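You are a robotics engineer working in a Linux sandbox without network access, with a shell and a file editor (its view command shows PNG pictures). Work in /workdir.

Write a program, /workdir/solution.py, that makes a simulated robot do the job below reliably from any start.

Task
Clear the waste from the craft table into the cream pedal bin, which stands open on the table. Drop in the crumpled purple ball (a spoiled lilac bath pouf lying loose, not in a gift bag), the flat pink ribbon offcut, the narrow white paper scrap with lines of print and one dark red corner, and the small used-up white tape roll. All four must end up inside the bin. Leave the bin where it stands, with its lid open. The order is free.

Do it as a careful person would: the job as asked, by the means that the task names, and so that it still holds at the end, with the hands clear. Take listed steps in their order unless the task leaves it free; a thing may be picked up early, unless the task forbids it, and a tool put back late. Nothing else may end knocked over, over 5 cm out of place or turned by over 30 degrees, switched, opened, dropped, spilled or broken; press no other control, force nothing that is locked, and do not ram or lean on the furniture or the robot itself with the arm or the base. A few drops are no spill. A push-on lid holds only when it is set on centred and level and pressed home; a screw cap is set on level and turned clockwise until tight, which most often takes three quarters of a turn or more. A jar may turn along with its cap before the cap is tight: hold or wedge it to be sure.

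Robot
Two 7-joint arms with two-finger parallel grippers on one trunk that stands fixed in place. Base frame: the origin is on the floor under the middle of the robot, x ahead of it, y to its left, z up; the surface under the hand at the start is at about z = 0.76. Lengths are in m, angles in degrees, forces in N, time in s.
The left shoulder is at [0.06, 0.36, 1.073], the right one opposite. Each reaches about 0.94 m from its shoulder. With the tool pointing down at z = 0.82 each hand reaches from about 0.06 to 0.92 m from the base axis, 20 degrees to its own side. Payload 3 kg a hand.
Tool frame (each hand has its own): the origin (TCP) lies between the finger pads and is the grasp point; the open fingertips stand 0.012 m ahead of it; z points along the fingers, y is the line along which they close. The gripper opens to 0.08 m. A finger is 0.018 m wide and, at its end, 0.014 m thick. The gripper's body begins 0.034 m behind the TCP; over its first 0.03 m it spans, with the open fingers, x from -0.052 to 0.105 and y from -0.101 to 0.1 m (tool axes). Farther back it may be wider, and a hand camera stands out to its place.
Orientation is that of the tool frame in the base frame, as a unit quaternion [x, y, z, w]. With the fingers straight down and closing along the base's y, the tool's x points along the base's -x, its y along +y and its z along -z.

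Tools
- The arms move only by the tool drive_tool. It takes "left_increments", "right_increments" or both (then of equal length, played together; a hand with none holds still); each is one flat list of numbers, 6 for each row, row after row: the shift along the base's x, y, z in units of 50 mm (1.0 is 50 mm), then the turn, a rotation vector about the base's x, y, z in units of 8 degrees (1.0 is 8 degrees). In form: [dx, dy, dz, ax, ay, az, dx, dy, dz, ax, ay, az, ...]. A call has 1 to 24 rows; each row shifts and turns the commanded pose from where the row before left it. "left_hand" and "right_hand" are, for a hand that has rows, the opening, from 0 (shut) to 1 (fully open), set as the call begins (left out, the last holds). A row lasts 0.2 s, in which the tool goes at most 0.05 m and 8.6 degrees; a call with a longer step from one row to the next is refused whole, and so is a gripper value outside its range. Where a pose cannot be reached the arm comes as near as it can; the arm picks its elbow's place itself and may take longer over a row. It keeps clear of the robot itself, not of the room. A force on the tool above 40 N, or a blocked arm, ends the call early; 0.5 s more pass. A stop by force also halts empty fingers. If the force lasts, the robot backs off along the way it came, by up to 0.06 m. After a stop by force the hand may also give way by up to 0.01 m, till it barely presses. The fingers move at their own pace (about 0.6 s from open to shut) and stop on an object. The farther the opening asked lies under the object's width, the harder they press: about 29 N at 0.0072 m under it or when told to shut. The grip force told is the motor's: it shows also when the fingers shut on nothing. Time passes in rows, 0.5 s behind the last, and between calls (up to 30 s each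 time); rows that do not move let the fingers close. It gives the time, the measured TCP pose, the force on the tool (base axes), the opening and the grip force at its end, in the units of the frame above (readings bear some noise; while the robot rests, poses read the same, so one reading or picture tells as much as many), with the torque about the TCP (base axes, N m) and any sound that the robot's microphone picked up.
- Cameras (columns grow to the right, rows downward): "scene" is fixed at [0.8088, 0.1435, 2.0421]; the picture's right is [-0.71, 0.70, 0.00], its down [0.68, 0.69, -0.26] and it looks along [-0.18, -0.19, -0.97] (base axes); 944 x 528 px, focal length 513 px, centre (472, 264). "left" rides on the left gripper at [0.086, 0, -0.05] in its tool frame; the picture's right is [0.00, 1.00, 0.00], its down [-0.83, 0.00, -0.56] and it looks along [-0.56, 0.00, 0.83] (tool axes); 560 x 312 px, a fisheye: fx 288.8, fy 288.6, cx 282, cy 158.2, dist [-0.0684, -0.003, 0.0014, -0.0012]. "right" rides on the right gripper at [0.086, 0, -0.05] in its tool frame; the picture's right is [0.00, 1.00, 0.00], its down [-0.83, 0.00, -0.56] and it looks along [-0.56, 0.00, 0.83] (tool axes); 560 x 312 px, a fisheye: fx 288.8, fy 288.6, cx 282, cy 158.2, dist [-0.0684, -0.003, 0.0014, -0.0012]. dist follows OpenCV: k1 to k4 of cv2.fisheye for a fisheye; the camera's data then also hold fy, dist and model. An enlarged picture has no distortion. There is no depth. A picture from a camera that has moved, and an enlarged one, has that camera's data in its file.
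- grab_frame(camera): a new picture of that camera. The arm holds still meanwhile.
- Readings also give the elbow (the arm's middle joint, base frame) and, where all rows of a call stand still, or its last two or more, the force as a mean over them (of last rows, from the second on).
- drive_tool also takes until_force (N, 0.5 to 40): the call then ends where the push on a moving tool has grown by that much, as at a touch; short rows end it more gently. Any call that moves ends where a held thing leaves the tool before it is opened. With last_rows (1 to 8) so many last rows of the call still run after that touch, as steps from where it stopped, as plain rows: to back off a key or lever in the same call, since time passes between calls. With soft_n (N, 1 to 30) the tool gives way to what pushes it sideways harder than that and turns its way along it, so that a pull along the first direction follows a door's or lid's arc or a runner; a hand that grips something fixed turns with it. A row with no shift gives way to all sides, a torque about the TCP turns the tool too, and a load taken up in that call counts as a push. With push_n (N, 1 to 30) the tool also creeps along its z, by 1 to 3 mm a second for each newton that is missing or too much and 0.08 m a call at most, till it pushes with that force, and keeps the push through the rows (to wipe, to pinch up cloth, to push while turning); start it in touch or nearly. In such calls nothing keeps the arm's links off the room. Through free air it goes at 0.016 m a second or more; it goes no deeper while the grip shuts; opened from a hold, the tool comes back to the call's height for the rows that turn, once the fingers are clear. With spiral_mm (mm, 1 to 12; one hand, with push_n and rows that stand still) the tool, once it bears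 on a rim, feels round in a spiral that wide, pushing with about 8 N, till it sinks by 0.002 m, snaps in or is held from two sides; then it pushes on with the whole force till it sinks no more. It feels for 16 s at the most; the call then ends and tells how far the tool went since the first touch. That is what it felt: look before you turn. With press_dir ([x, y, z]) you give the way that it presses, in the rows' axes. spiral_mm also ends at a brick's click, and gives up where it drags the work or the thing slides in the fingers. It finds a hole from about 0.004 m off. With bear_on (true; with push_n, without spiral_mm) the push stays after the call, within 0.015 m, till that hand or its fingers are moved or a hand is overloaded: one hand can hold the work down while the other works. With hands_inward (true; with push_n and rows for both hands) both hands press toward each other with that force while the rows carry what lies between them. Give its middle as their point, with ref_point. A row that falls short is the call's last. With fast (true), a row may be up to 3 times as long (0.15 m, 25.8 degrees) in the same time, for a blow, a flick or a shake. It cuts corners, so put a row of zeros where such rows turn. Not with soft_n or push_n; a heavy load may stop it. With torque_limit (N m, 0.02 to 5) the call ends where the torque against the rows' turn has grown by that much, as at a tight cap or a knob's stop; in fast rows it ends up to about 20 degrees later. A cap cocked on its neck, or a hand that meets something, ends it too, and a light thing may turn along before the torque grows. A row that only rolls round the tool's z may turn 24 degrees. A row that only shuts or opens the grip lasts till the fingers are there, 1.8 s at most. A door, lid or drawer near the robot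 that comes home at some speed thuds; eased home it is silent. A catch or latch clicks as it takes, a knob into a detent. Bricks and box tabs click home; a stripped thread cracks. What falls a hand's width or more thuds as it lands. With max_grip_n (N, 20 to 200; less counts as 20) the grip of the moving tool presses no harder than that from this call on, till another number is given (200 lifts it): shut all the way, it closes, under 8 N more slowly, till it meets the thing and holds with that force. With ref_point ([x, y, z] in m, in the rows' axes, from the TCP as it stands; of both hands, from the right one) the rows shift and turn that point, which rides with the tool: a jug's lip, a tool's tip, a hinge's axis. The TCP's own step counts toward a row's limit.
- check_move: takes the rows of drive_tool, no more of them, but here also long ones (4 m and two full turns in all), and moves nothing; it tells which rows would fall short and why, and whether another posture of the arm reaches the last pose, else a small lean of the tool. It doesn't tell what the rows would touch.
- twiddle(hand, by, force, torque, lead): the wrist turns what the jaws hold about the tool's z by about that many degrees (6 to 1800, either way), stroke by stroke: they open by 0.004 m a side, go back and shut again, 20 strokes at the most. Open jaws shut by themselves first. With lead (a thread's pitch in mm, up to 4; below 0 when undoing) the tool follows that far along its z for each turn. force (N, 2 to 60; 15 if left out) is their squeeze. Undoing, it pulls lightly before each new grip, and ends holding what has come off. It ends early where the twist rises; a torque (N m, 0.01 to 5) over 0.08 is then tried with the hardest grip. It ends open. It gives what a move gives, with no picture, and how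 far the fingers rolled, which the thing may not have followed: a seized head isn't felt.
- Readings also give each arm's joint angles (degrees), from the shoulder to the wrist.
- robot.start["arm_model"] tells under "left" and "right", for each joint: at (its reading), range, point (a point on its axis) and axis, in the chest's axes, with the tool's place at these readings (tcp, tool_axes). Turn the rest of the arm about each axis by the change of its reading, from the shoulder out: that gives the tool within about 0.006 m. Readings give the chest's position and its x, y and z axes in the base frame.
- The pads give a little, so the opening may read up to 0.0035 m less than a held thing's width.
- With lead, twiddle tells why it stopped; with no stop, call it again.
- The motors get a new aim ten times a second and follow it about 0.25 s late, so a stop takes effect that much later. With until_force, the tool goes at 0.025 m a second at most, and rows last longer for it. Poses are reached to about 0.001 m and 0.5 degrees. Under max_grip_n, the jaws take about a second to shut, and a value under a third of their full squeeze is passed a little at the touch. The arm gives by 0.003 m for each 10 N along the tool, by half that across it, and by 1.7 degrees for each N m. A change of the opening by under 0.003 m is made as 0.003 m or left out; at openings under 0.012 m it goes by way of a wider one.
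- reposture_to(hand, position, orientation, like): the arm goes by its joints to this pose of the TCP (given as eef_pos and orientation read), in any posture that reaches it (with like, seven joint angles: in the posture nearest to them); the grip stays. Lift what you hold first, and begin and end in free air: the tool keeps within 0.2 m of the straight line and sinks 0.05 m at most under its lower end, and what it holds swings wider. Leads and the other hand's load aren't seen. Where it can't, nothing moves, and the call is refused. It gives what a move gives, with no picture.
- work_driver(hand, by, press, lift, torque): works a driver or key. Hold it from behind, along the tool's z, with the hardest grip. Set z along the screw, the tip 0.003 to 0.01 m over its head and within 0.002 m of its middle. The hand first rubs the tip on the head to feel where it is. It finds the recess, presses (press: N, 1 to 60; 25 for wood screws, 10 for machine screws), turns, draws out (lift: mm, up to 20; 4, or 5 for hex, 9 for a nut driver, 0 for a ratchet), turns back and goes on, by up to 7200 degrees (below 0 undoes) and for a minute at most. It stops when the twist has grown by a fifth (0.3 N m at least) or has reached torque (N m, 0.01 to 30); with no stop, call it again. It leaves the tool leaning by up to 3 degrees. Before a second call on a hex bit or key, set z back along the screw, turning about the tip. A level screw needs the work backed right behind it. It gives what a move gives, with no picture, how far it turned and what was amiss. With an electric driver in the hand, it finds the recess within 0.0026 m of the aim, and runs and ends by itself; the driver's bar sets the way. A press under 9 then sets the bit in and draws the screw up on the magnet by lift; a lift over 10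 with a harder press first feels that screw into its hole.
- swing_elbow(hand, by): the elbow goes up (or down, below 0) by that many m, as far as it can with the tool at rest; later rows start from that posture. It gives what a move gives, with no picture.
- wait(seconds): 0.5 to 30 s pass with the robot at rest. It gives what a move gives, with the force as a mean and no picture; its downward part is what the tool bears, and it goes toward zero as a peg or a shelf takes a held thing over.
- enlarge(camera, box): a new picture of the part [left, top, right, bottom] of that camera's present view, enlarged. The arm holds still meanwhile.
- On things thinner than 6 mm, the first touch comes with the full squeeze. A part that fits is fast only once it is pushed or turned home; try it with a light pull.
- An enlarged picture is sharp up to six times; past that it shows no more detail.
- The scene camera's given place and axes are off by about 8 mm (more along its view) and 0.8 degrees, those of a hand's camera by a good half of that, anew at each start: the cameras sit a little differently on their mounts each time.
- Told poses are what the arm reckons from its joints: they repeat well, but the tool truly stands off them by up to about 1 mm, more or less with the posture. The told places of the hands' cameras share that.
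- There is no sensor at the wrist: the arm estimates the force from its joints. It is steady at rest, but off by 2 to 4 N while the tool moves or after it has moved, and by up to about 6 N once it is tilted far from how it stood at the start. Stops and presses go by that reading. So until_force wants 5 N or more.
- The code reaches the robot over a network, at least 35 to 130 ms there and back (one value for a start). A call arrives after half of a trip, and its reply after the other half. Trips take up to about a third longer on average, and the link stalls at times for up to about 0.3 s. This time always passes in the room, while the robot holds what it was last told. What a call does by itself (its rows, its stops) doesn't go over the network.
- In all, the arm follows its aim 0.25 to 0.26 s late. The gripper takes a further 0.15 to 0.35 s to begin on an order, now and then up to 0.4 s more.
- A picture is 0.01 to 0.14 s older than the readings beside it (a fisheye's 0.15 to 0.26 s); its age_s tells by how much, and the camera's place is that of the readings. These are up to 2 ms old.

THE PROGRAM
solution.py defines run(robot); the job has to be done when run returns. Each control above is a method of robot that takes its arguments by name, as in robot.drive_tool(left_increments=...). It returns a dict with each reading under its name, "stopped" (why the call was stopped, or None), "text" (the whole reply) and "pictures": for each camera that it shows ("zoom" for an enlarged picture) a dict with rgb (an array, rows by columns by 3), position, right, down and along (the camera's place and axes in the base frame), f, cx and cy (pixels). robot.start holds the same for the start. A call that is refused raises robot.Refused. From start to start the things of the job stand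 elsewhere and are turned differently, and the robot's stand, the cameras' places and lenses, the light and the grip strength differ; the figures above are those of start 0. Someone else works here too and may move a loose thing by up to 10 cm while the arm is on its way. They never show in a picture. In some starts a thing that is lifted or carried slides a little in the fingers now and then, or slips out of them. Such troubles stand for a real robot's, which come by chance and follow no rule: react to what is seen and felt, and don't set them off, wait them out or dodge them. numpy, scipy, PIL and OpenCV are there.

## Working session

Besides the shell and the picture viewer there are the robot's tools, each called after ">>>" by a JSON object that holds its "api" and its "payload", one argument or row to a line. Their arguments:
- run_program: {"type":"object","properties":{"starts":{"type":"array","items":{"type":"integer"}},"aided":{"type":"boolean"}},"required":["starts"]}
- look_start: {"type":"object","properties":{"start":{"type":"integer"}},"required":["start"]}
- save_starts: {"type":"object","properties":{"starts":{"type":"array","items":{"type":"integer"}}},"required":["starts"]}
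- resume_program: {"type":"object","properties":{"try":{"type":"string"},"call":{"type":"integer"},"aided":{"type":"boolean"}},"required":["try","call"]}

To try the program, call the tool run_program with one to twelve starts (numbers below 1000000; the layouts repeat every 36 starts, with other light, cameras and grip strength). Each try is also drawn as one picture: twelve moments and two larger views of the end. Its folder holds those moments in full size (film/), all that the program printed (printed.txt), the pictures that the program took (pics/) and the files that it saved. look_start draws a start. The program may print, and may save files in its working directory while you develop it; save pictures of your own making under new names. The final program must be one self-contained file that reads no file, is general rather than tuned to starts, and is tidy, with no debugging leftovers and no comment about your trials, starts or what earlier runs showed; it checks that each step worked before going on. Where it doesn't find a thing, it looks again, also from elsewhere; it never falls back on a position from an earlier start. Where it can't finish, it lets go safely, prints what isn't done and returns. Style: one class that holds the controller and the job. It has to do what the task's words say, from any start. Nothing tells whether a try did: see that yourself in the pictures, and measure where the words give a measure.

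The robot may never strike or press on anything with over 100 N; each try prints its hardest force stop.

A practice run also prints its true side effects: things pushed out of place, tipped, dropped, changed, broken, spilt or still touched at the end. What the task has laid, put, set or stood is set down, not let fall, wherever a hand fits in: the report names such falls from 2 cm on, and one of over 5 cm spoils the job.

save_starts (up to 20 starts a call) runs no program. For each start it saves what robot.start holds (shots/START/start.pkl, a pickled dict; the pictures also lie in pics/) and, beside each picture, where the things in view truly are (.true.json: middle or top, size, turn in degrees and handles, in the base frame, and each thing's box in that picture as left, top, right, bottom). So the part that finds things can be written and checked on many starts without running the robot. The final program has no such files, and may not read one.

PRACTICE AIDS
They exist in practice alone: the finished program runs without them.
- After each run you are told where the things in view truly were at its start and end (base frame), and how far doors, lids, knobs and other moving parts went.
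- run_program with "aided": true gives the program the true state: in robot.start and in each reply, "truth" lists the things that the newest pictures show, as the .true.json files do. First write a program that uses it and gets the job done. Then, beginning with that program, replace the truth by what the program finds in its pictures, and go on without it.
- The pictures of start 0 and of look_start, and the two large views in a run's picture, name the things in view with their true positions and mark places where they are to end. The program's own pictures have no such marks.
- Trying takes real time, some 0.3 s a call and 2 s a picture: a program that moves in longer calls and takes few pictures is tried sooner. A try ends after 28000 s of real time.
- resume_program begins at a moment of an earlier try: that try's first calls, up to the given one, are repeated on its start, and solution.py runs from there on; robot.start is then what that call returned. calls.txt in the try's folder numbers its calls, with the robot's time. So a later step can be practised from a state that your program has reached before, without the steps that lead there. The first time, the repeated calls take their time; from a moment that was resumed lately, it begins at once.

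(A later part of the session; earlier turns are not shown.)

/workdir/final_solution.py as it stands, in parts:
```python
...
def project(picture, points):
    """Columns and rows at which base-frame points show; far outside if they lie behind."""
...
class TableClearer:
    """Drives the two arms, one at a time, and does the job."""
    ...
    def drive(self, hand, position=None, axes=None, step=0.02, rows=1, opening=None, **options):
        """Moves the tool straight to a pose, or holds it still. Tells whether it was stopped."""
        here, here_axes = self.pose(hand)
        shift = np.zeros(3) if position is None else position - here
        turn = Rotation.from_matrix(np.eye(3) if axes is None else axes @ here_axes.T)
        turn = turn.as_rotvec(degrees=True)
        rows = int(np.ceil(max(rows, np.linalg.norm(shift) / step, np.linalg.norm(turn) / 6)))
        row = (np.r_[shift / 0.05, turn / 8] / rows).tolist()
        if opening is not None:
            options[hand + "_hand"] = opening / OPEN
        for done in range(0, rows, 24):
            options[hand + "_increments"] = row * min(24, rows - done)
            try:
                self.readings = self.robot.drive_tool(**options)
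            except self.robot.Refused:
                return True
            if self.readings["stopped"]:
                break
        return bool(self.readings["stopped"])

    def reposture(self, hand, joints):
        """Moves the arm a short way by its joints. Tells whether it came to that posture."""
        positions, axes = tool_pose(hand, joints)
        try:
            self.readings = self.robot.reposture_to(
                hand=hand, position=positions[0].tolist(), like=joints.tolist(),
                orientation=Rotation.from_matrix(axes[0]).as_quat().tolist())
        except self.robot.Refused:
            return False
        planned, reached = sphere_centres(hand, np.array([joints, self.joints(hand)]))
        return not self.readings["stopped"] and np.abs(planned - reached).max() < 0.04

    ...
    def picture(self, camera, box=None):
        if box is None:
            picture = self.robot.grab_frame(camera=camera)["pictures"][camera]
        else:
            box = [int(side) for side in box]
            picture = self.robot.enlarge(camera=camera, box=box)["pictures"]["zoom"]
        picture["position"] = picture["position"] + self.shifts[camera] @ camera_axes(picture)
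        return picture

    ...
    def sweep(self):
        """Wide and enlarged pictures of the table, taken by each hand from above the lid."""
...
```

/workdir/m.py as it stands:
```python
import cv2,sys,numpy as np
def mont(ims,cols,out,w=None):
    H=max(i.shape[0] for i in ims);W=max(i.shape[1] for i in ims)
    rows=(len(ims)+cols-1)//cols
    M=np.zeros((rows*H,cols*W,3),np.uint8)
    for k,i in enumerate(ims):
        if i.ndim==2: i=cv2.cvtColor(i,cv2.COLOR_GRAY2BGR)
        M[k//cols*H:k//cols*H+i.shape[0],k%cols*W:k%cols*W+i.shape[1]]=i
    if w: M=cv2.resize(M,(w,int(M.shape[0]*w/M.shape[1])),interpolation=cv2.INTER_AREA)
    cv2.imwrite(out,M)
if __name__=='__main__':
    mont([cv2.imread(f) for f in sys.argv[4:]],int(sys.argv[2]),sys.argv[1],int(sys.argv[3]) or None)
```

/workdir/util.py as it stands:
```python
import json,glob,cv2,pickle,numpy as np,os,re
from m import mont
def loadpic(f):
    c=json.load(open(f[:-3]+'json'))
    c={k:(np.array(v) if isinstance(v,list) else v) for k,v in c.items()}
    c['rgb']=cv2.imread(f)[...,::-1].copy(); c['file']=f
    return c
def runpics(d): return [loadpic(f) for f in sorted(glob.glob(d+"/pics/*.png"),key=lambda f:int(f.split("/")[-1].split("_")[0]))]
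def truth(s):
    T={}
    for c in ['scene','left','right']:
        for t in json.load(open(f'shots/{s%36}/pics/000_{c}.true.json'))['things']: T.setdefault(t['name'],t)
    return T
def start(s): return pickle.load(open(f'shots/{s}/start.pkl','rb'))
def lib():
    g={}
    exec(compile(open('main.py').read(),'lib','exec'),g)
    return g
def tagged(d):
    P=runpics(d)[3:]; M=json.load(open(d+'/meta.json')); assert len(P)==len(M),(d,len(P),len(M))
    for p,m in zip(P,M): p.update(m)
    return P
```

```bash
cd /workdir; cp solution.py final_solution.py; python - <<'E'
import cv2,glob,json,numpy as np,itertools
from util import *
g=lib(); globals().update(g)
B={96:(.576,.083),97:(.556,-.029),98:(.442,.018),99:(.515,.331),100:(.371,.029),101:(.499,.262),102:(.49,.026),103:(.493,.277),106:(.496,.13)}
rows=[]
for s,c in B.items():
    d='runs/033_start%d'%s
    F=sorted(glob.glob(d+'/film/*.png')); sc=loadpic(sorted(glob.glob(d+'/pics/0*_scene.png'))[-1])
    ims=[]
    for f in F[:12]:
        im=cv2.imread(f)
        if im.shape[:2]!=sc['rgb'].shape[:2]: im=cv2.resize(im,sc['rgb'].shape[1::-1])
        u,v=[int(x) for x in project(sc,np.r_[c,1.0])]
        im=np.pad(im,((100,100),(100,100),(0,0)))[v+25:v+175,u+25:u+175]
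        ims.append((255*(im/255.)**.5).astype(np.uint8))
    r=np.hstack(ims[4:]); cv2.putText(r,str(s),(2,16),0,.6,(0,255,255),2); rows.append(r)
cv2.imwrite('v/a.png',np.vstack(rows))
for d in sorted(glob.glob('runs/033_*'),key=lambda d:int(d.split('start')[1])):
    C=[l.split() for l in open(d+'/calls.txt') if l[0].isdigit()]
    s=''.join({'reposture_to':'r','drive_tool':'d','enlarge':'Z','grab_frame':'G'}[c[3]] for c in C[55:])
    out=[];n=int(C[55][0])
    for k,gp in itertools.groupby(s):
        m=len(list(gp)); out.append(k+(str(m) if m>1 else '')+('@%d'%n if k=='d' and m!=2 else '')); n+=m
    print(d[14:],len(C),' '.join(out))
E
```

```text
96 180 r4 Z r3 G d2 G d4@68 r10 d3@82 r5 Z r3 G d2 G d4@98 r8 d3@110 r7 Z r8 G d2 G d5@133 r5 d3@143 r8 Z r2 G d2 G d4@161 r5 d3@170 r2 Z6
97 179 Z r5 Z r3 G d2 G d4@70 r9 d3@83 r2 Z r3 G d2 G d4@96 r8 d3@108 r6 Z r8 G d2 G d5@130 r5 d3@140 r7 Z r2 G d2 G d4@157 r5 d3@166 r3 Z8
98 185 Z2 r5 Z r2 G d2 G d4@70 r8 d3@82 r2 Z r3 G d2 G d4@95 r6 d3@105 r4 Z r7 G d2 G d5@124 r5 d3@134 r7 Z r3 G d2 G d4@152 r11 d3@167 r8 Z8
99 206 Z2 r6 Z r14 G d2 G d4@83 r8 d3@95 r3 Z r6 G d2 G d4@112 r6 d3@122 r7 Z r9 G d2 G d5@146 r13 d3@164 r8 Z r2 G d2 G d4@182 r6 d3@192 r4 Z8
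100 201 Z r3 Z r4 G d2 G d4@69 r6 d3@79 r4 Z r10 G d2 G d4@101 r15 d3@120 r6 Z r5 G d2 G d5@139 r10 d3@154 r11 Z r4 G d2 G d4@177 r5 d3@186 r5 Z8
101 223 r5 Z r11 G d2 G d4@77 r3 d3@84 r3 Z r5 G d2 G d4@100 r9 d3@113 r3 Z r8 G d2 G d5@132 r8 d3@145 r9 Z r4 G d2 G d4@166 r11 d3@181 r4 Z6 r6 Z r14 Z r8
102 195 r2 Z r4 G d2 G d4@67 r7 d3@78 r4 Z r5 G d2 G d4@95 r7 d3@106 r4 Z r11 G d2 G d5@129 r10 d3@144 r10 Z r2 G d2 G d@164 r2 Z r2 G d2 G d4@174 r4 d3@182 r5 Z6
103 246 Z r4 Z r11 G d2 G d4@77 r10 d3@91 r6 Z r5 G d2 G d4@110 r8 d3@122 r11 Z r12 G d2 G d6@153 r11 Z r2 G d2 G d4@177 r5 d3@186 r5 Z r13 G d2 G d5@212 r15 d3@232 r4 Z8
104 202 Z2 r3 Z r3 G d2 G d4@69 r8 d3@81 r6 Z r5 G d2 G d4@100 r9 d3@113 r6 Z r8 G d2 G d5@135 r12 d3@152 r11 Z r5 G d2 G d4@176 r7 d3@187 r5 Z8
105 210 Z r6 Z r11 G d2 G d4@79 r4 d3@87 r2 Z r4 G d2 G d4@101 r3 d@108 r4 Z r8 G d2 G d5@126 r5 d3@136 r9 Z r3 G d2 G d4@156 r6 d3@166 r3 Z r10 G d2 G d4@187 r3 d3@194 r6 Z8
106 205 r4 Z r8 G d2 G d4@73 r10 d3@87 r4 Z r3 G d2 G d4@102 r6 d3@112 r4 Z r8 G d2 G d5@132 r10 d3@147 r10 Z r3 G d2 G d@168 r3 Z r3 G d2 G d4@180 r8 d3@192 r5 Z6
107 181 Z2 r3 Z r3 G d2 G d4@69 r5 d3@78 r3 Z r3 G d2 G d4@92 r6 d3@102 r5 Z r7 G d2 G d5@122 r5 d3@132 r8 Z r3 G d2 G d4@151 r9 d3@164 r6 Z9
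```

View /workdir/v/a.png

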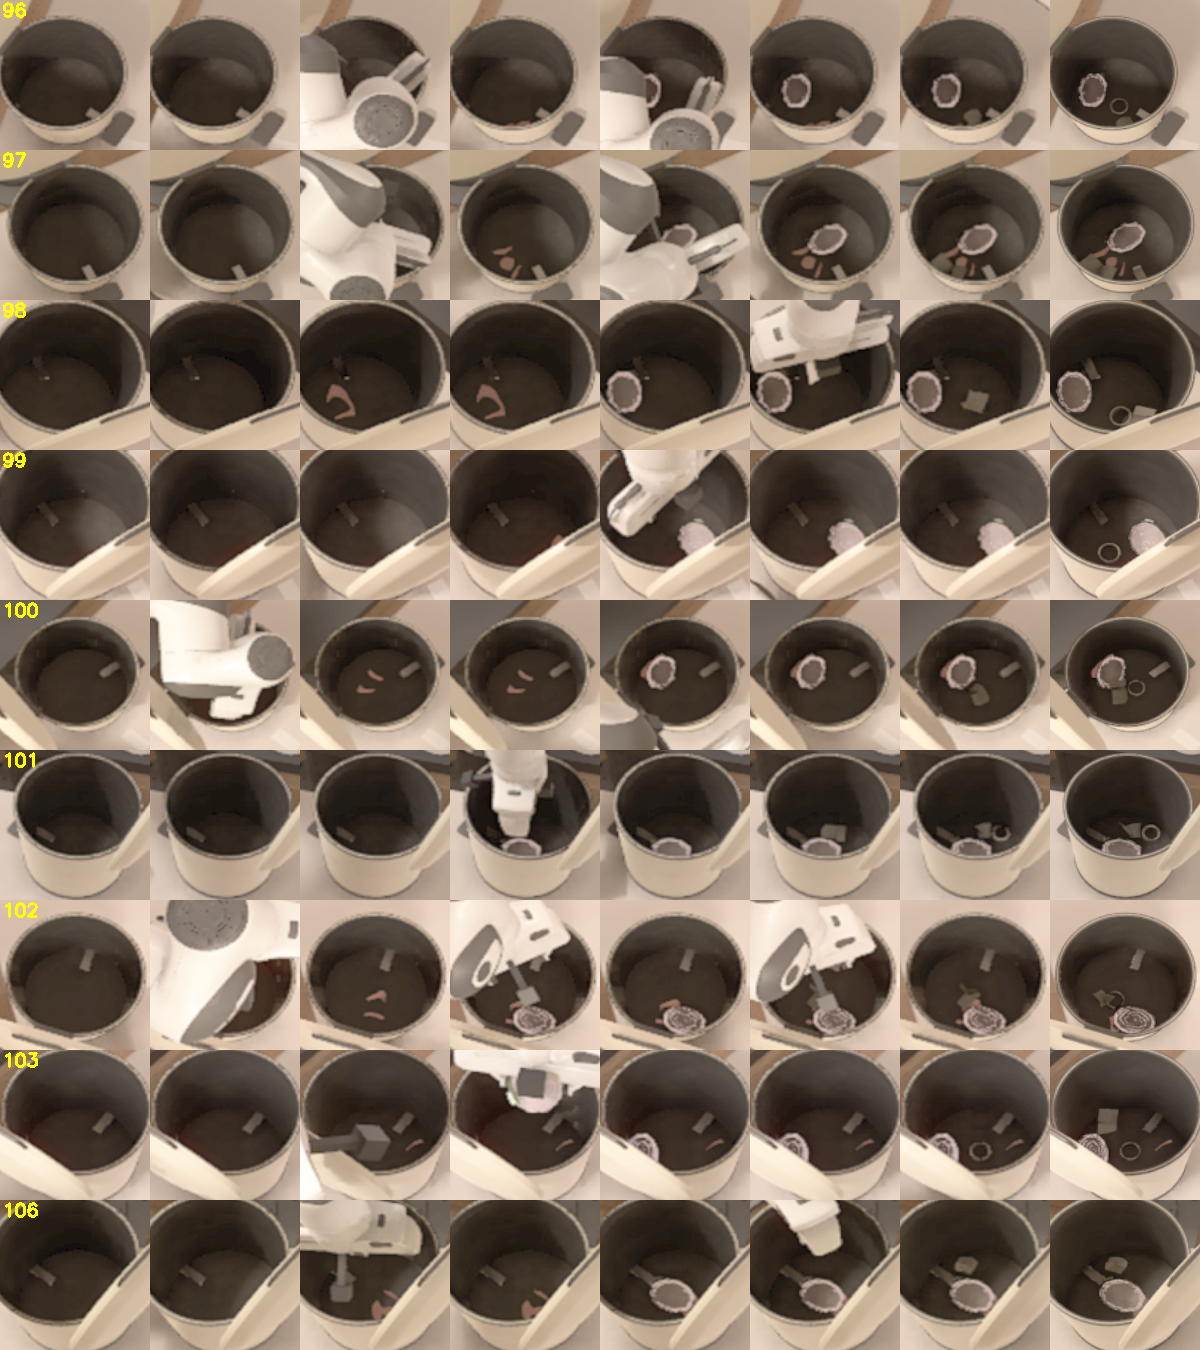

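```bash
cd /workdir; cat final_solution.py > solution.py; cat >> solution.py <<'E'


def run(robot):
    TableClearer(robot).sweep()
E
python - <<'E'
for s,starts in ((100,(69,101,139,177)),(107,(69,92,122,151)),(103,(153,212))):
    C={int(l.split()[0]):float(l.split()[1]) for l in open('runs/033_start%d/calls.txt'%s) if l[0].isdigit()}
    print(s,[[(k,round(C[k]-C[k-1],1)) for k in range(a,a+6)] for a in starts])
E
```

```text
100 [[(69, 2.6), (70, 2.2), (71, 6.4), (72, 1.6), (73, 1.4), (74, 1.1)], [(101, 2.6), (102, 1.9), (103, 2.2), (104, 1.6), (105, 1.3), (106, 1.4)], [(139, 2.6), (140, 1.4), (141, 1.2), (142, 7.0), (143, 1.6), (144, 1.5)], [(177, 2.5), (178, 2.3), (179, 2.3), (180, 1.6), (181, 1.3), (182, 2.2)]]
107 [[(69, 2.6), (70, 2.4), (71, 3.2), (72, 1.6), (73, 1.2), (74, 1.5)], [(92, 2.5), (93, 2.4), (94, 2.0), (95, 1.6), (96, 1.4), (97, 1.4)], [(122, 2.5), (123, 1.9), (124, 1.2), (125, 4.2), (126, 1.4), (127, 1.3)], [(151, 2.5), (152, 2.5), (153, 2.7), (154, 1.6), (155, 1.0), (156, 1.2)]]
103 [[(153, 2.5), (154, 3.4), (155, 1.7), (156, 4.8), (157, 1.5), (158, 2.0)], [(212, 2.5), (213, 1.7), (214, 1.1), (215, 7.0), (216, 1.6), (217, 1.3)]]
```

>>> {"api": "resume_program", "payload": {
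  "try": "033_start99",
  "call": 206
}}

```text
start 99: the program ran to its end; ended at 346 s after 38 calls; force stops 0; side effects: none; picture: runs/034_start99/film.png
truly, at the start (base frame, m): packed bath pouf middle [0.552, 0.079, 0.772], turned 0.0 degrees; pedal bin middle [0.515, 0.331, 0.932], turned -82.0 degrees; paper scrap middle [0.733, 0.048, 0.761], its own corners [[0.779, 0.084, 0.76], [0.674, 0.05, 0.76], [0.686, 0.012, 0.76], [0.791, 0.046, 0.76]], 100% lying open; ribbon offcut middle [0.74, 0.183, 0.762]; tape roll middle [0.633, 0.692, 0.769], turned 152.0 degrees; pedal bin lid middle [0.661, 0.352, 1.234], turned to 94.0 degrees (shut 0.0, open 94.0)
truly, at the end (base frame, m): packed bath pouf middle [0.528, 0.381, 0.796], turned -89.0 degrees; pedal bin middle [0.515, 0.331, 0.932], turned -82.0 degrees; paper scrap middle [0.577, 0.402, 0.825], its own corners [[0.567, 0.433, 0.855], [0.568, 0.418, 0.791], [0.6, 0.395, 0.793], [0.598, 0.41, 0.864]], 47% lying open; ribbon offcut middle [0.579, 0.399, 0.797]; tape roll middle [0.52, 0.3, 0.793], turned -26.0 degrees
truly, parts that move: pedal bin lid turns from 0 (shut) to 94 (open) degrees: 94 at the start, 94 to 94 on the way, 94 at the end; spray button slides from 0 (shut) to 4 (open) mm: -0 at the start, -0 to -0 on the way, -0 at the end; turntable plate turns from 0 (shut) to 360 (open) degrees: 0 at the start, 0 to 0 on the way, 0 at the end; pedal turns from 0 (shut) to 6 (open) degrees: -0 at the start, -0 to -0 on the way, -0 at the end
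```

>>> {"api": "resume_program", "payload": {
  "try": "033_start101",
  "call": 223
}}

```text
start 101: the program ran to its end; ended at 380 s after 38 calls; force stops 0; side effects: none; picture: runs/035_start101/film.png
truly, at the start (base frame, m): packed bath pouf middle [0.552, -0.071, 0.772], turned 0.0 degrees; pedal bin middle [0.499, 0.262, 0.932], turned -21.0 degrees; paper scrap middle [0.733, -0.102, 0.761], its own corners [[0.779, -0.066, 0.76], [0.674, -0.1, 0.76], [0.686, -0.138, 0.76], [0.791, -0.104, 0.76]], 100% lying open; ribbon offcut middle [0.74, 0.033, 0.762]; tape roll middle [0.771, 0.641, 0.769], turned -179.0 degrees; pedal bin lid middle [0.552, 0.4, 1.234], turned to 94.0 degrees (shut 0.0, open 94.0); empty gift bag back handle middle [0.515, -0.298, 1.007], turned -88.0 degrees; empty gift bag front handle middle [0.515, -0.331, 1.001], turned -90.0 degrees
truly, at the end (base frame, m): packed bath pouf middle [0.498, 0.251, 0.796], turned 4.0 degrees; pedal bin middle [0.499, 0.262, 0.932], turned -21.0 degrees; paper scrap middle [0.437, 0.264, 0.801], its own corners [[0.439, 0.305, 0.784], [0.462, 0.261, 0.837], [0.435, 0.232, 0.837], [0.404, 0.287, 0.785]], 64% lying open; ribbon offcut middle [0.542, 0.262, 0.788]; tape roll middle [0.435, 0.313, 0.794], turned -132.0 degrees
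truly, parts that move: pedal bin lid turns from 0 (shut) to 94 (open) degrees: 94 at the start, 94 to 94 on the way, 94 at the end; spray button slides from 0 (shut) to 4 (open) mm: -0 at the start, -0 to -0 on the way, -0 at the end; turntable plate turns from 0 (shut) to 360 (open) degrees: 0 at the start, 0 to 0 on the way, 0 at the end; pedal turns from 0 (shut) to 6 (open) degrees: -0 at the start, -0 to -0 on the way, -0 at the end; printer lid turns from 0 (shut) to 105 (open) degrees: -0 at the start, -0 to -0 on the way, -0 at the end
```

>>> {"api": "resume_program", "payload": {
  "try": "033_start96",
  "call": 180
}}

```text
start 96: the program ran to its end; ended at 306 s after 38 calls; force stops 0; side effects: none; picture: runs/036_start96/film.png
truly, at the start (base frame, m): packed bath pouf middle [0.652, -0.321, 0.772], turned 0.0 degrees; pedal bin middle [0.576, 0.083, 0.932], turned 75.0 degrees; paper scrap middle [0.833, -0.352, 0.761], its own corners [[0.879, -0.316, 0.76], [0.774, -0.35, 0.76], [0.786, -0.388, 0.76], [0.891, -0.354, 0.76]], 100% lying open; ribbon offcut middle [0.84, -0.217, 0.762]; tape roll middle [0.825, 0.395, 0.769], turned 124.0 degrees; pedal bin lid middle [0.433, 0.121, 1.234], turned to 94.0 degrees (shut 0.0, open 94.0)
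truly, at the end (base frame, m): packed bath pouf middle [0.511, 0.089, 0.796], turned -167.0 degrees; pedal bin middle [0.576, 0.083, 0.932], turned 75.0 degrees; paper scrap middle [0.628, 0.018, 0.8], its own corners [[0.619, 0.052, 0.784], [0.658, 0.034, 0.819], [0.639, 0.004, 0.837], [0.589, 0.026, 0.784]], 58% lying open; tape roll middle [0.588, 0.065, 0.793], turned -6.0 degrees
truly, parts that move: pedal bin lid turns from 0 (shut) to 94 (open) degrees: 94 at the start, 94 to 94 on the way, 94 at the end; pedal turns from 0 (shut) to 6 (open) degrees: -0 at the start, -0 to -0 on the way, -0 at the end; turntable plate turns from 0 (shut) to 360 (open) degrees: 0 at the start, 0 to 0 on the way, 0 at the end
```

```bash
cd /workdir; cp final_solution.py solution.py; python - <<'E'
import cv2,glob,numpy as np
from util import *
g=lib(); globals().update(g)
ims=[]
for s,c in ((99,(.515,.331)),(101,(.499,.262)),(96,(.576,.083))):
    d=sorted(glob.glob('runs/03*_start%d'%s))[-1]; P=[]
    for f in sorted(glob.glob(d+'/pics/*.png')):
        p=loadpic(f); u,v=[int(x) for x in project(p,np.r_[c,.85])]; h,w=p['rgb'].shape[:2]
        if 'scene' not in f and 'zoom' not in f and 0<u<w and 0<v<h: P.append((np.linalg.norm(p['position'][:2]-c),f,p,u,v))
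    row=[]
    for _,f,p,u,v in sorted(P,key=lambda x:x[0])[:3]:
        r=int(p['f']*.22/(p['position'][2]-.85)); im=np.pad(p['rgb'][...,::-1],((r,r),(r,r),(0,0)))[v:v+2*r,u:u+2*r]
        row.append(cv2.resize((255*(im/255.)**.55).astype(np.uint8),(300,300))); print(f)
    ims+=row+[np.zeros((300,300,3),np.uint8)]*(3-len(row))
mont(ims,3,'v/a.png')
E
```

```text
runs/034_start99/pics/270_left.png
runs/034_start99/pics/276_left.png
runs/034_start99/pics/265_left.png
runs/035_start101/pics/288_left.png
runs/035_start101/pics/294_left.png
runs/035_start101/pics/274_right.png
runs/036_start96/pics/247_left.png
runs/036_start96/pics/226_right.png
runs/036_start96/pics/241_left.png
```

View /workdir/v/a.png

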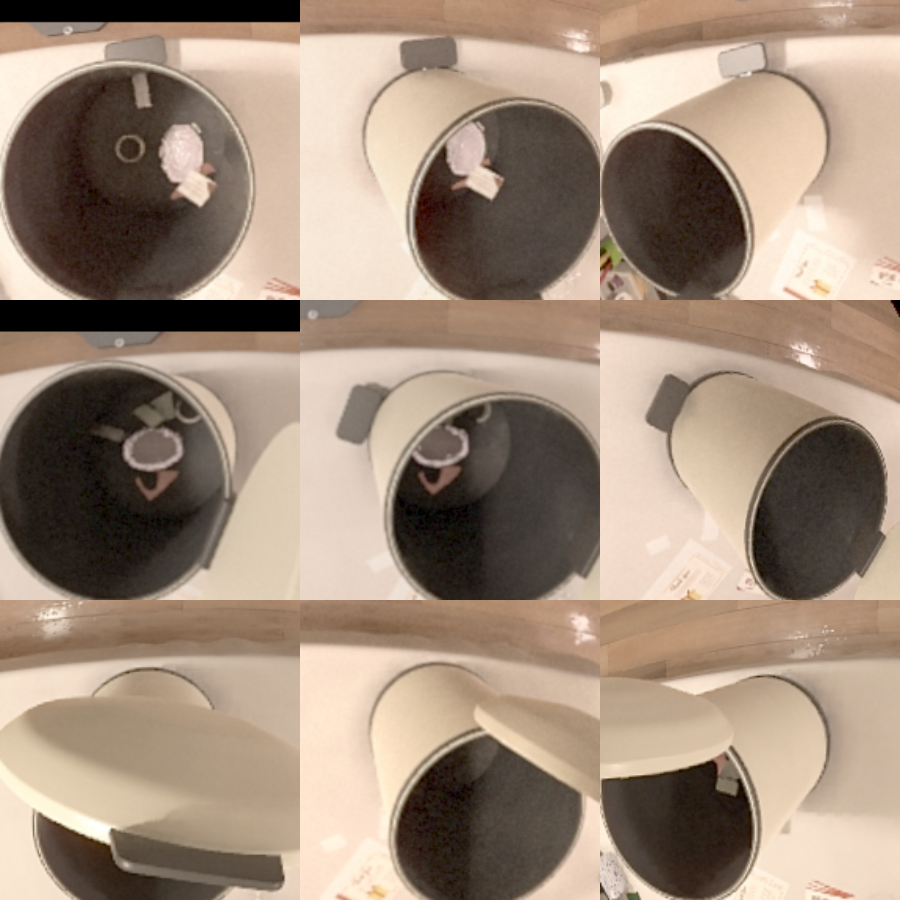

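```bash
cd /workdir; cat > solution.py <<'E'
def run(robot):
    s=robot.start
    print(s.get('stopped'),[(s[h+'_eef_pos'],s[h+'_finger_gap']) for h in('right','left')])
E
```

```text
(no output)
```

>>> {"api": "resume_program", "payload": {
  "try": "033_start100",
  "call": 71
}}

```text
start 100: the program ran to its end; ended at 94 s after 0 calls; force stops 0; side effects: offcut is still touched; picture: runs/037_start100/film.png
truly, at the start (base frame, m): packed bath pouf middle [0.452, -0.321, 0.772], turned 0.0 degrees; pedal bin middle [0.371, 0.029, 0.932], turned 170.0 degrees; paper scrap middle [0.633, -0.352, 0.761], its own corners [[0.679, -0.316, 0.76], [0.574, -0.35, 0.76], [0.586, -0.388, 0.76], [0.691, -0.354, 0.76]], 100% lying open; ribbon offcut middle [0.64, -0.217, 0.762]; tape roll middle [0.57, 0.403, 0.769], turned -70.0 degrees; pedal bin lid middle [0.346, -0.117, 1.234], turned to 94.0 degrees (shut 0.0, open 94.0); empty gift bag back handle middle [0.415, -0.548, 1.007], turned -88.0 degrees; empty gift bag front handle middle [0.415, -0.581, 1.001], turned -90.0 degrees
truly, at the end (base frame, m): packed bath pouf middle [0.452, -0.321, 0.772], turned 0.0 degrees; pedal bin middle [0.371, 0.029, 0.932], turned 170.0 degrees; paper scrap middle [0.633, -0.352, 0.761], its own corners [[0.679, -0.316, 0.76], [0.574, -0.35, 0.76], [0.586, -0.388, 0.76], [0.691, -0.354, 0.76]], 100% lying open; ribbon offcut middle [0.632, -0.211, 0.774]; tape roll middle [0.57, 0.403, 0.769], turned -70.0 degrees; tape backing middle [0.627, -0.093, 0.76], its own corners [[0.63, -0.066, 0.76], [0.603, -0.08, 0.76], [0.624, -0.12, 0.76], [0.651, -0.105, 0.76]], 100% lying open; soap box middle [0.665, -0.406, 0.79], turned -164.0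 degrees; small craft mat middle [0.767, -0.366, 0.761], turned -170.0 degrees; cellophane sleeve middle [0.724, -0.012, 0.76], its own corners [[0.84, 0.002, 0.76], [0.672, 0.092, 0.76], [0.608, -0.027, 0.76], [0.776, -0.117, 0.76]], 100% lying open; leaflet middle [0.728, 0.0, 0.762], its own corners [[0.819, 0.011, 0.761], [0.687, 0.081, 0.761], [0.637, -0.011, 0.761], [0.769, -0.082, 0.761]], 100% lying open; leaflet middle [0.726, 0.004, 0.761], its own corners [[0.816, 0.023, 0.76], [0.678, 0.082, 0.76], [0.637, -0.015, 0.76], [0.774, -0.074, 0.76]], 100% lying open; turntable middle [0.868, -0.289, 0.782], turned -90.0 degrees; tape backing middle [0.574, 0.014, 0.76], its own corners [[0.61, 0.034, 0.76], [0.536, 0.029, 0.76], [0.538, -0.006, 0.76], [0.613, -0.002, 0.76]], 100% lying open; turntable plate middle [0.868, -0.289, 0.813], turned to 0.0 degrees (shut 0.0, open 360.0); paint pen middle [0.648, -0.479, 0.87], turned -90.0 degrees; ribbon spool middle [0.718, -0.47, 0.895], turned -90.0 degrees
truly, parts that move: pedal bin lid turns from 0 (shut) to 94 (open) degrees: 94 at the start, 94 to 94 on the way, 94 at the end; turntable plate turns from 0 (shut) to 360 (open) degrees: 0 at the start, 0 to 0 on the way, 0 at the end
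None [([0.6407, -0.2178, 0.7733], 0.0021), ([0.1027, 0.5991, 1.4912], 0.0801)]
```

>>> {"api": "resume_program", "payload": {
  "try": "033_start103",
  "call": 157
}}

```text
start 103: the program ran to its end; ended at 239 s after 0 calls; force stops 0; side effects: none; picture: runs/038_start103/film.png
truly, at the start (base frame, m): packed bath pouf middle [0.602, 0.029, 0.772], turned 0.0 degrees; pedal bin middle [0.493, 0.277, 0.932], turned -171.0 degrees; paper scrap middle [0.783, -0.002, 0.761], its own corners [[0.829, 0.034, 0.76], [0.724, 0.0, 0.76], [0.736, -0.038, 0.76], [0.841, -0.004, 0.76]], 100% lying open; ribbon offcut middle [0.79, 0.133, 0.762]; tape roll middle [0.701, 0.646, 0.769], turned 78.0 degrees; pedal bin lid middle [0.516, 0.131, 1.234], turned to 94.0 degrees (shut 0.0, open 94.0); empty gift bag back handle middle [0.565, -0.198, 1.007], turned -88.0 degrees; empty gift bag front handle middle [0.565, -0.231, 1.001], turned -90.0 degrees
truly, at the end (base frame, m): packed bath pouf middle [0.437, 0.219, 0.795], turned -128.0 degrees; pedal bin middle [0.493, 0.277, 0.932], turned -171.0 degrees; paper scrap middle [0.689, -0.036, 0.761], its own corners [[0.736, 0.0, 0.76], [0.631, -0.034, 0.76], [0.643, -0.072, 0.76], [0.748, -0.038, 0.76]], 100% lying open; tape roll middle [0.701, 0.646, 0.769], turned 78.0 degrees; soap box middle [0.815, -0.056, 0.79], turned -164.0 degrees; paint pen middle [0.798, -0.129, 0.87], turned -90.0 degrees; paint pen cap middle [0.794, -0.12, 0.921], turned -90.0 degrees; pen cup middle [0.808, -0.154, 0.841], turned -90.0 degrees; paint pen middle [0.833, -0.143, 0.869], turned -89.0 degrees; empty gift bag middle [0.565, -0.215, 0.861]; paint pen cap middle [0.843, -0.14, 0.921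], turned -89.0 degrees; ribbon spool middle [0.868, -0.12, 0.895], turned -90.0 degrees; water glass middle [0.45, -0.133, 0.813], turned -90.0 degrees; paint pen cap middle [0.823, -0.189, 0.921], turned -90.0 degrees; empty gift bag back handle middle [0.565, -0.198, 1.007], turned -88.0 degrees; small craft mat middle [0.917, -0.015, 0.761], turned -170.0 degrees
truly, parts that move: pedal bin lid turns from 0 (shut) to 94 (open) degrees: 94 at the start, 94 to 94 on the way, 94 at the end; turntable plate turns from 0 (shut) to 360 (open) degrees: 0 at the start, 0 to 0 on the way, 0 at the end; pedal turns from 0 (shut) to 6 (open) degrees: -0 at the start, -0 to -0 on the way, -0 at the end; spray button slides from 0 (shut) to 4 (open) mm: -0 at the start, -0 to -0 on the way, -0 at the end
None [([0.6607, -0.0126, 0.8506], 0.0), ([0.1022, 0.599, 1.4903], 0.0799)]
```

>>> {"api": "resume_program", "payload": {
  "try": "033_start105",
  "call": 107
}}

```text
start 105: the program ran to its end; ended at 160 s after 0 calls; force stops 0; side effects: none; picture: runs/039_start105/film.png
truly, at the start (base frame, m): packed bath pouf middle [0.502, -0.071, 0.772], turned 0.0 degrees; pedal bin middle [0.473, 0.191, 0.932], turned -28.0 degrees; paper scrap middle [0.683, -0.102, 0.761], its own corners [[0.729, -0.066, 0.76], [0.624, -0.1, 0.76], [0.636, -0.138, 0.76], [0.741, -0.104, 0.76]], 100% lying open; ribbon offcut middle [0.69, 0.033, 0.762]; tape roll middle [0.721, 0.596, 0.769], turned -105.0 degrees; pedal bin lid middle [0.543, 0.321, 1.234], turned to 94.0 degrees (shut 0.0, open 94.0); empty gift bag back handle middle [0.465, -0.298, 1.007], turned -88.0 degrees; empty gift bag front handle middle [0.465, -0.331, 1.001], turned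 -90.0 degrees
truly, at the end (base frame, m): packed bath pouf middle [0.617, 0.035, 0.773], turned 68.0 degrees; pedal bin middle [0.473, 0.191, 0.932], turned -28.0 degrees; paper scrap middle [0.683, -0.102, 0.761], its own corners [[0.729, -0.066, 0.76], [0.624, -0.1, 0.76], [0.636, -0.138, 0.76], [0.741, -0.104, 0.76]], 100% lying open; ribbon offcut middle [0.412, 0.187, 0.788]; tape roll middle [0.721, 0.596, 0.769], turned -105.0 degrees; paint pen cap middle [0.694, -0.22, 0.921], turned -90.0 degrees; paint pen cap middle [0.743, -0.24, 0.921], turned -89.0 degrees; paint pen middle [0.698, -0.229, 0.87], turned -90.0 degrees; ribbon spool middle [0.768, -0.22, 0.895], turned -90.0 degrees; empty gift bag back handle middle [0.465, -0.298, 1.007], turned -88.0 degrees; paint pen cap middle [0.723, -0.289, 0.921], turned -90.0 degrees; paint pen middle [0.733, -0.243, 0.869], turned -89.0 degrees; ribbon spool middle [0.832, -0.241, 1.014], turned -90.0 degrees; soap box middle [0.715, -0.156, 0.79], turned -164.0 degrees; ribbon spool middle [0.823, -0.212, 0.92], turned -176.0 degrees; empty gift bag front handle middle [0.465, -0.331, 1.001], turned -90.0 degrees
truly, parts that move: pedal bin lid turns from 0 (shut) to 94 (open) degrees: 94 at the start, 94 to 94 on the way, 94 at the end; turntable plate turns from 0 (shut) to 360 (open) degrees: 0 at the start, 0 to 0 on the way, 0 at the end; pedal turns from 0 (shut) to 6 (open) degrees: -0 at the start, -0 to -0 on the way, -0 at the end
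stopped (right hand): the held thing left the tool; the commanded pose is now the measured one [([0.6042, -0.0486, 1.0469], 0.0614), ([0.1035, 0.599, 1.4906], 0.08)]
```

```bash
cd /workdir; cp final_solution.py solution.py; cmp solution.py runs/033_start107/solution.py && cmp solution.py main.py && echo "solution.py is the tested file"; grep -n -i "trial\|debug\|truth\|start [0-9]" solution.py
```

```text
solution.py is the tested file
```

```bash
cd /workdir; for s in 96 100 107; do cmp solution.py runs/033_start$s/solution.py && echo "same as tested on $s"; done; python -c "import solution; print(callable(solution.run))"; grep -n "^class \|^def run" solution.py; tail -4 solution.py
```

```text
same as tested on 96
same as tested on 100
same as tested on 107
True
686:class TableClearer:
1227:def run(robot):


def run(robot):
    TableClearer(robot).run()
```

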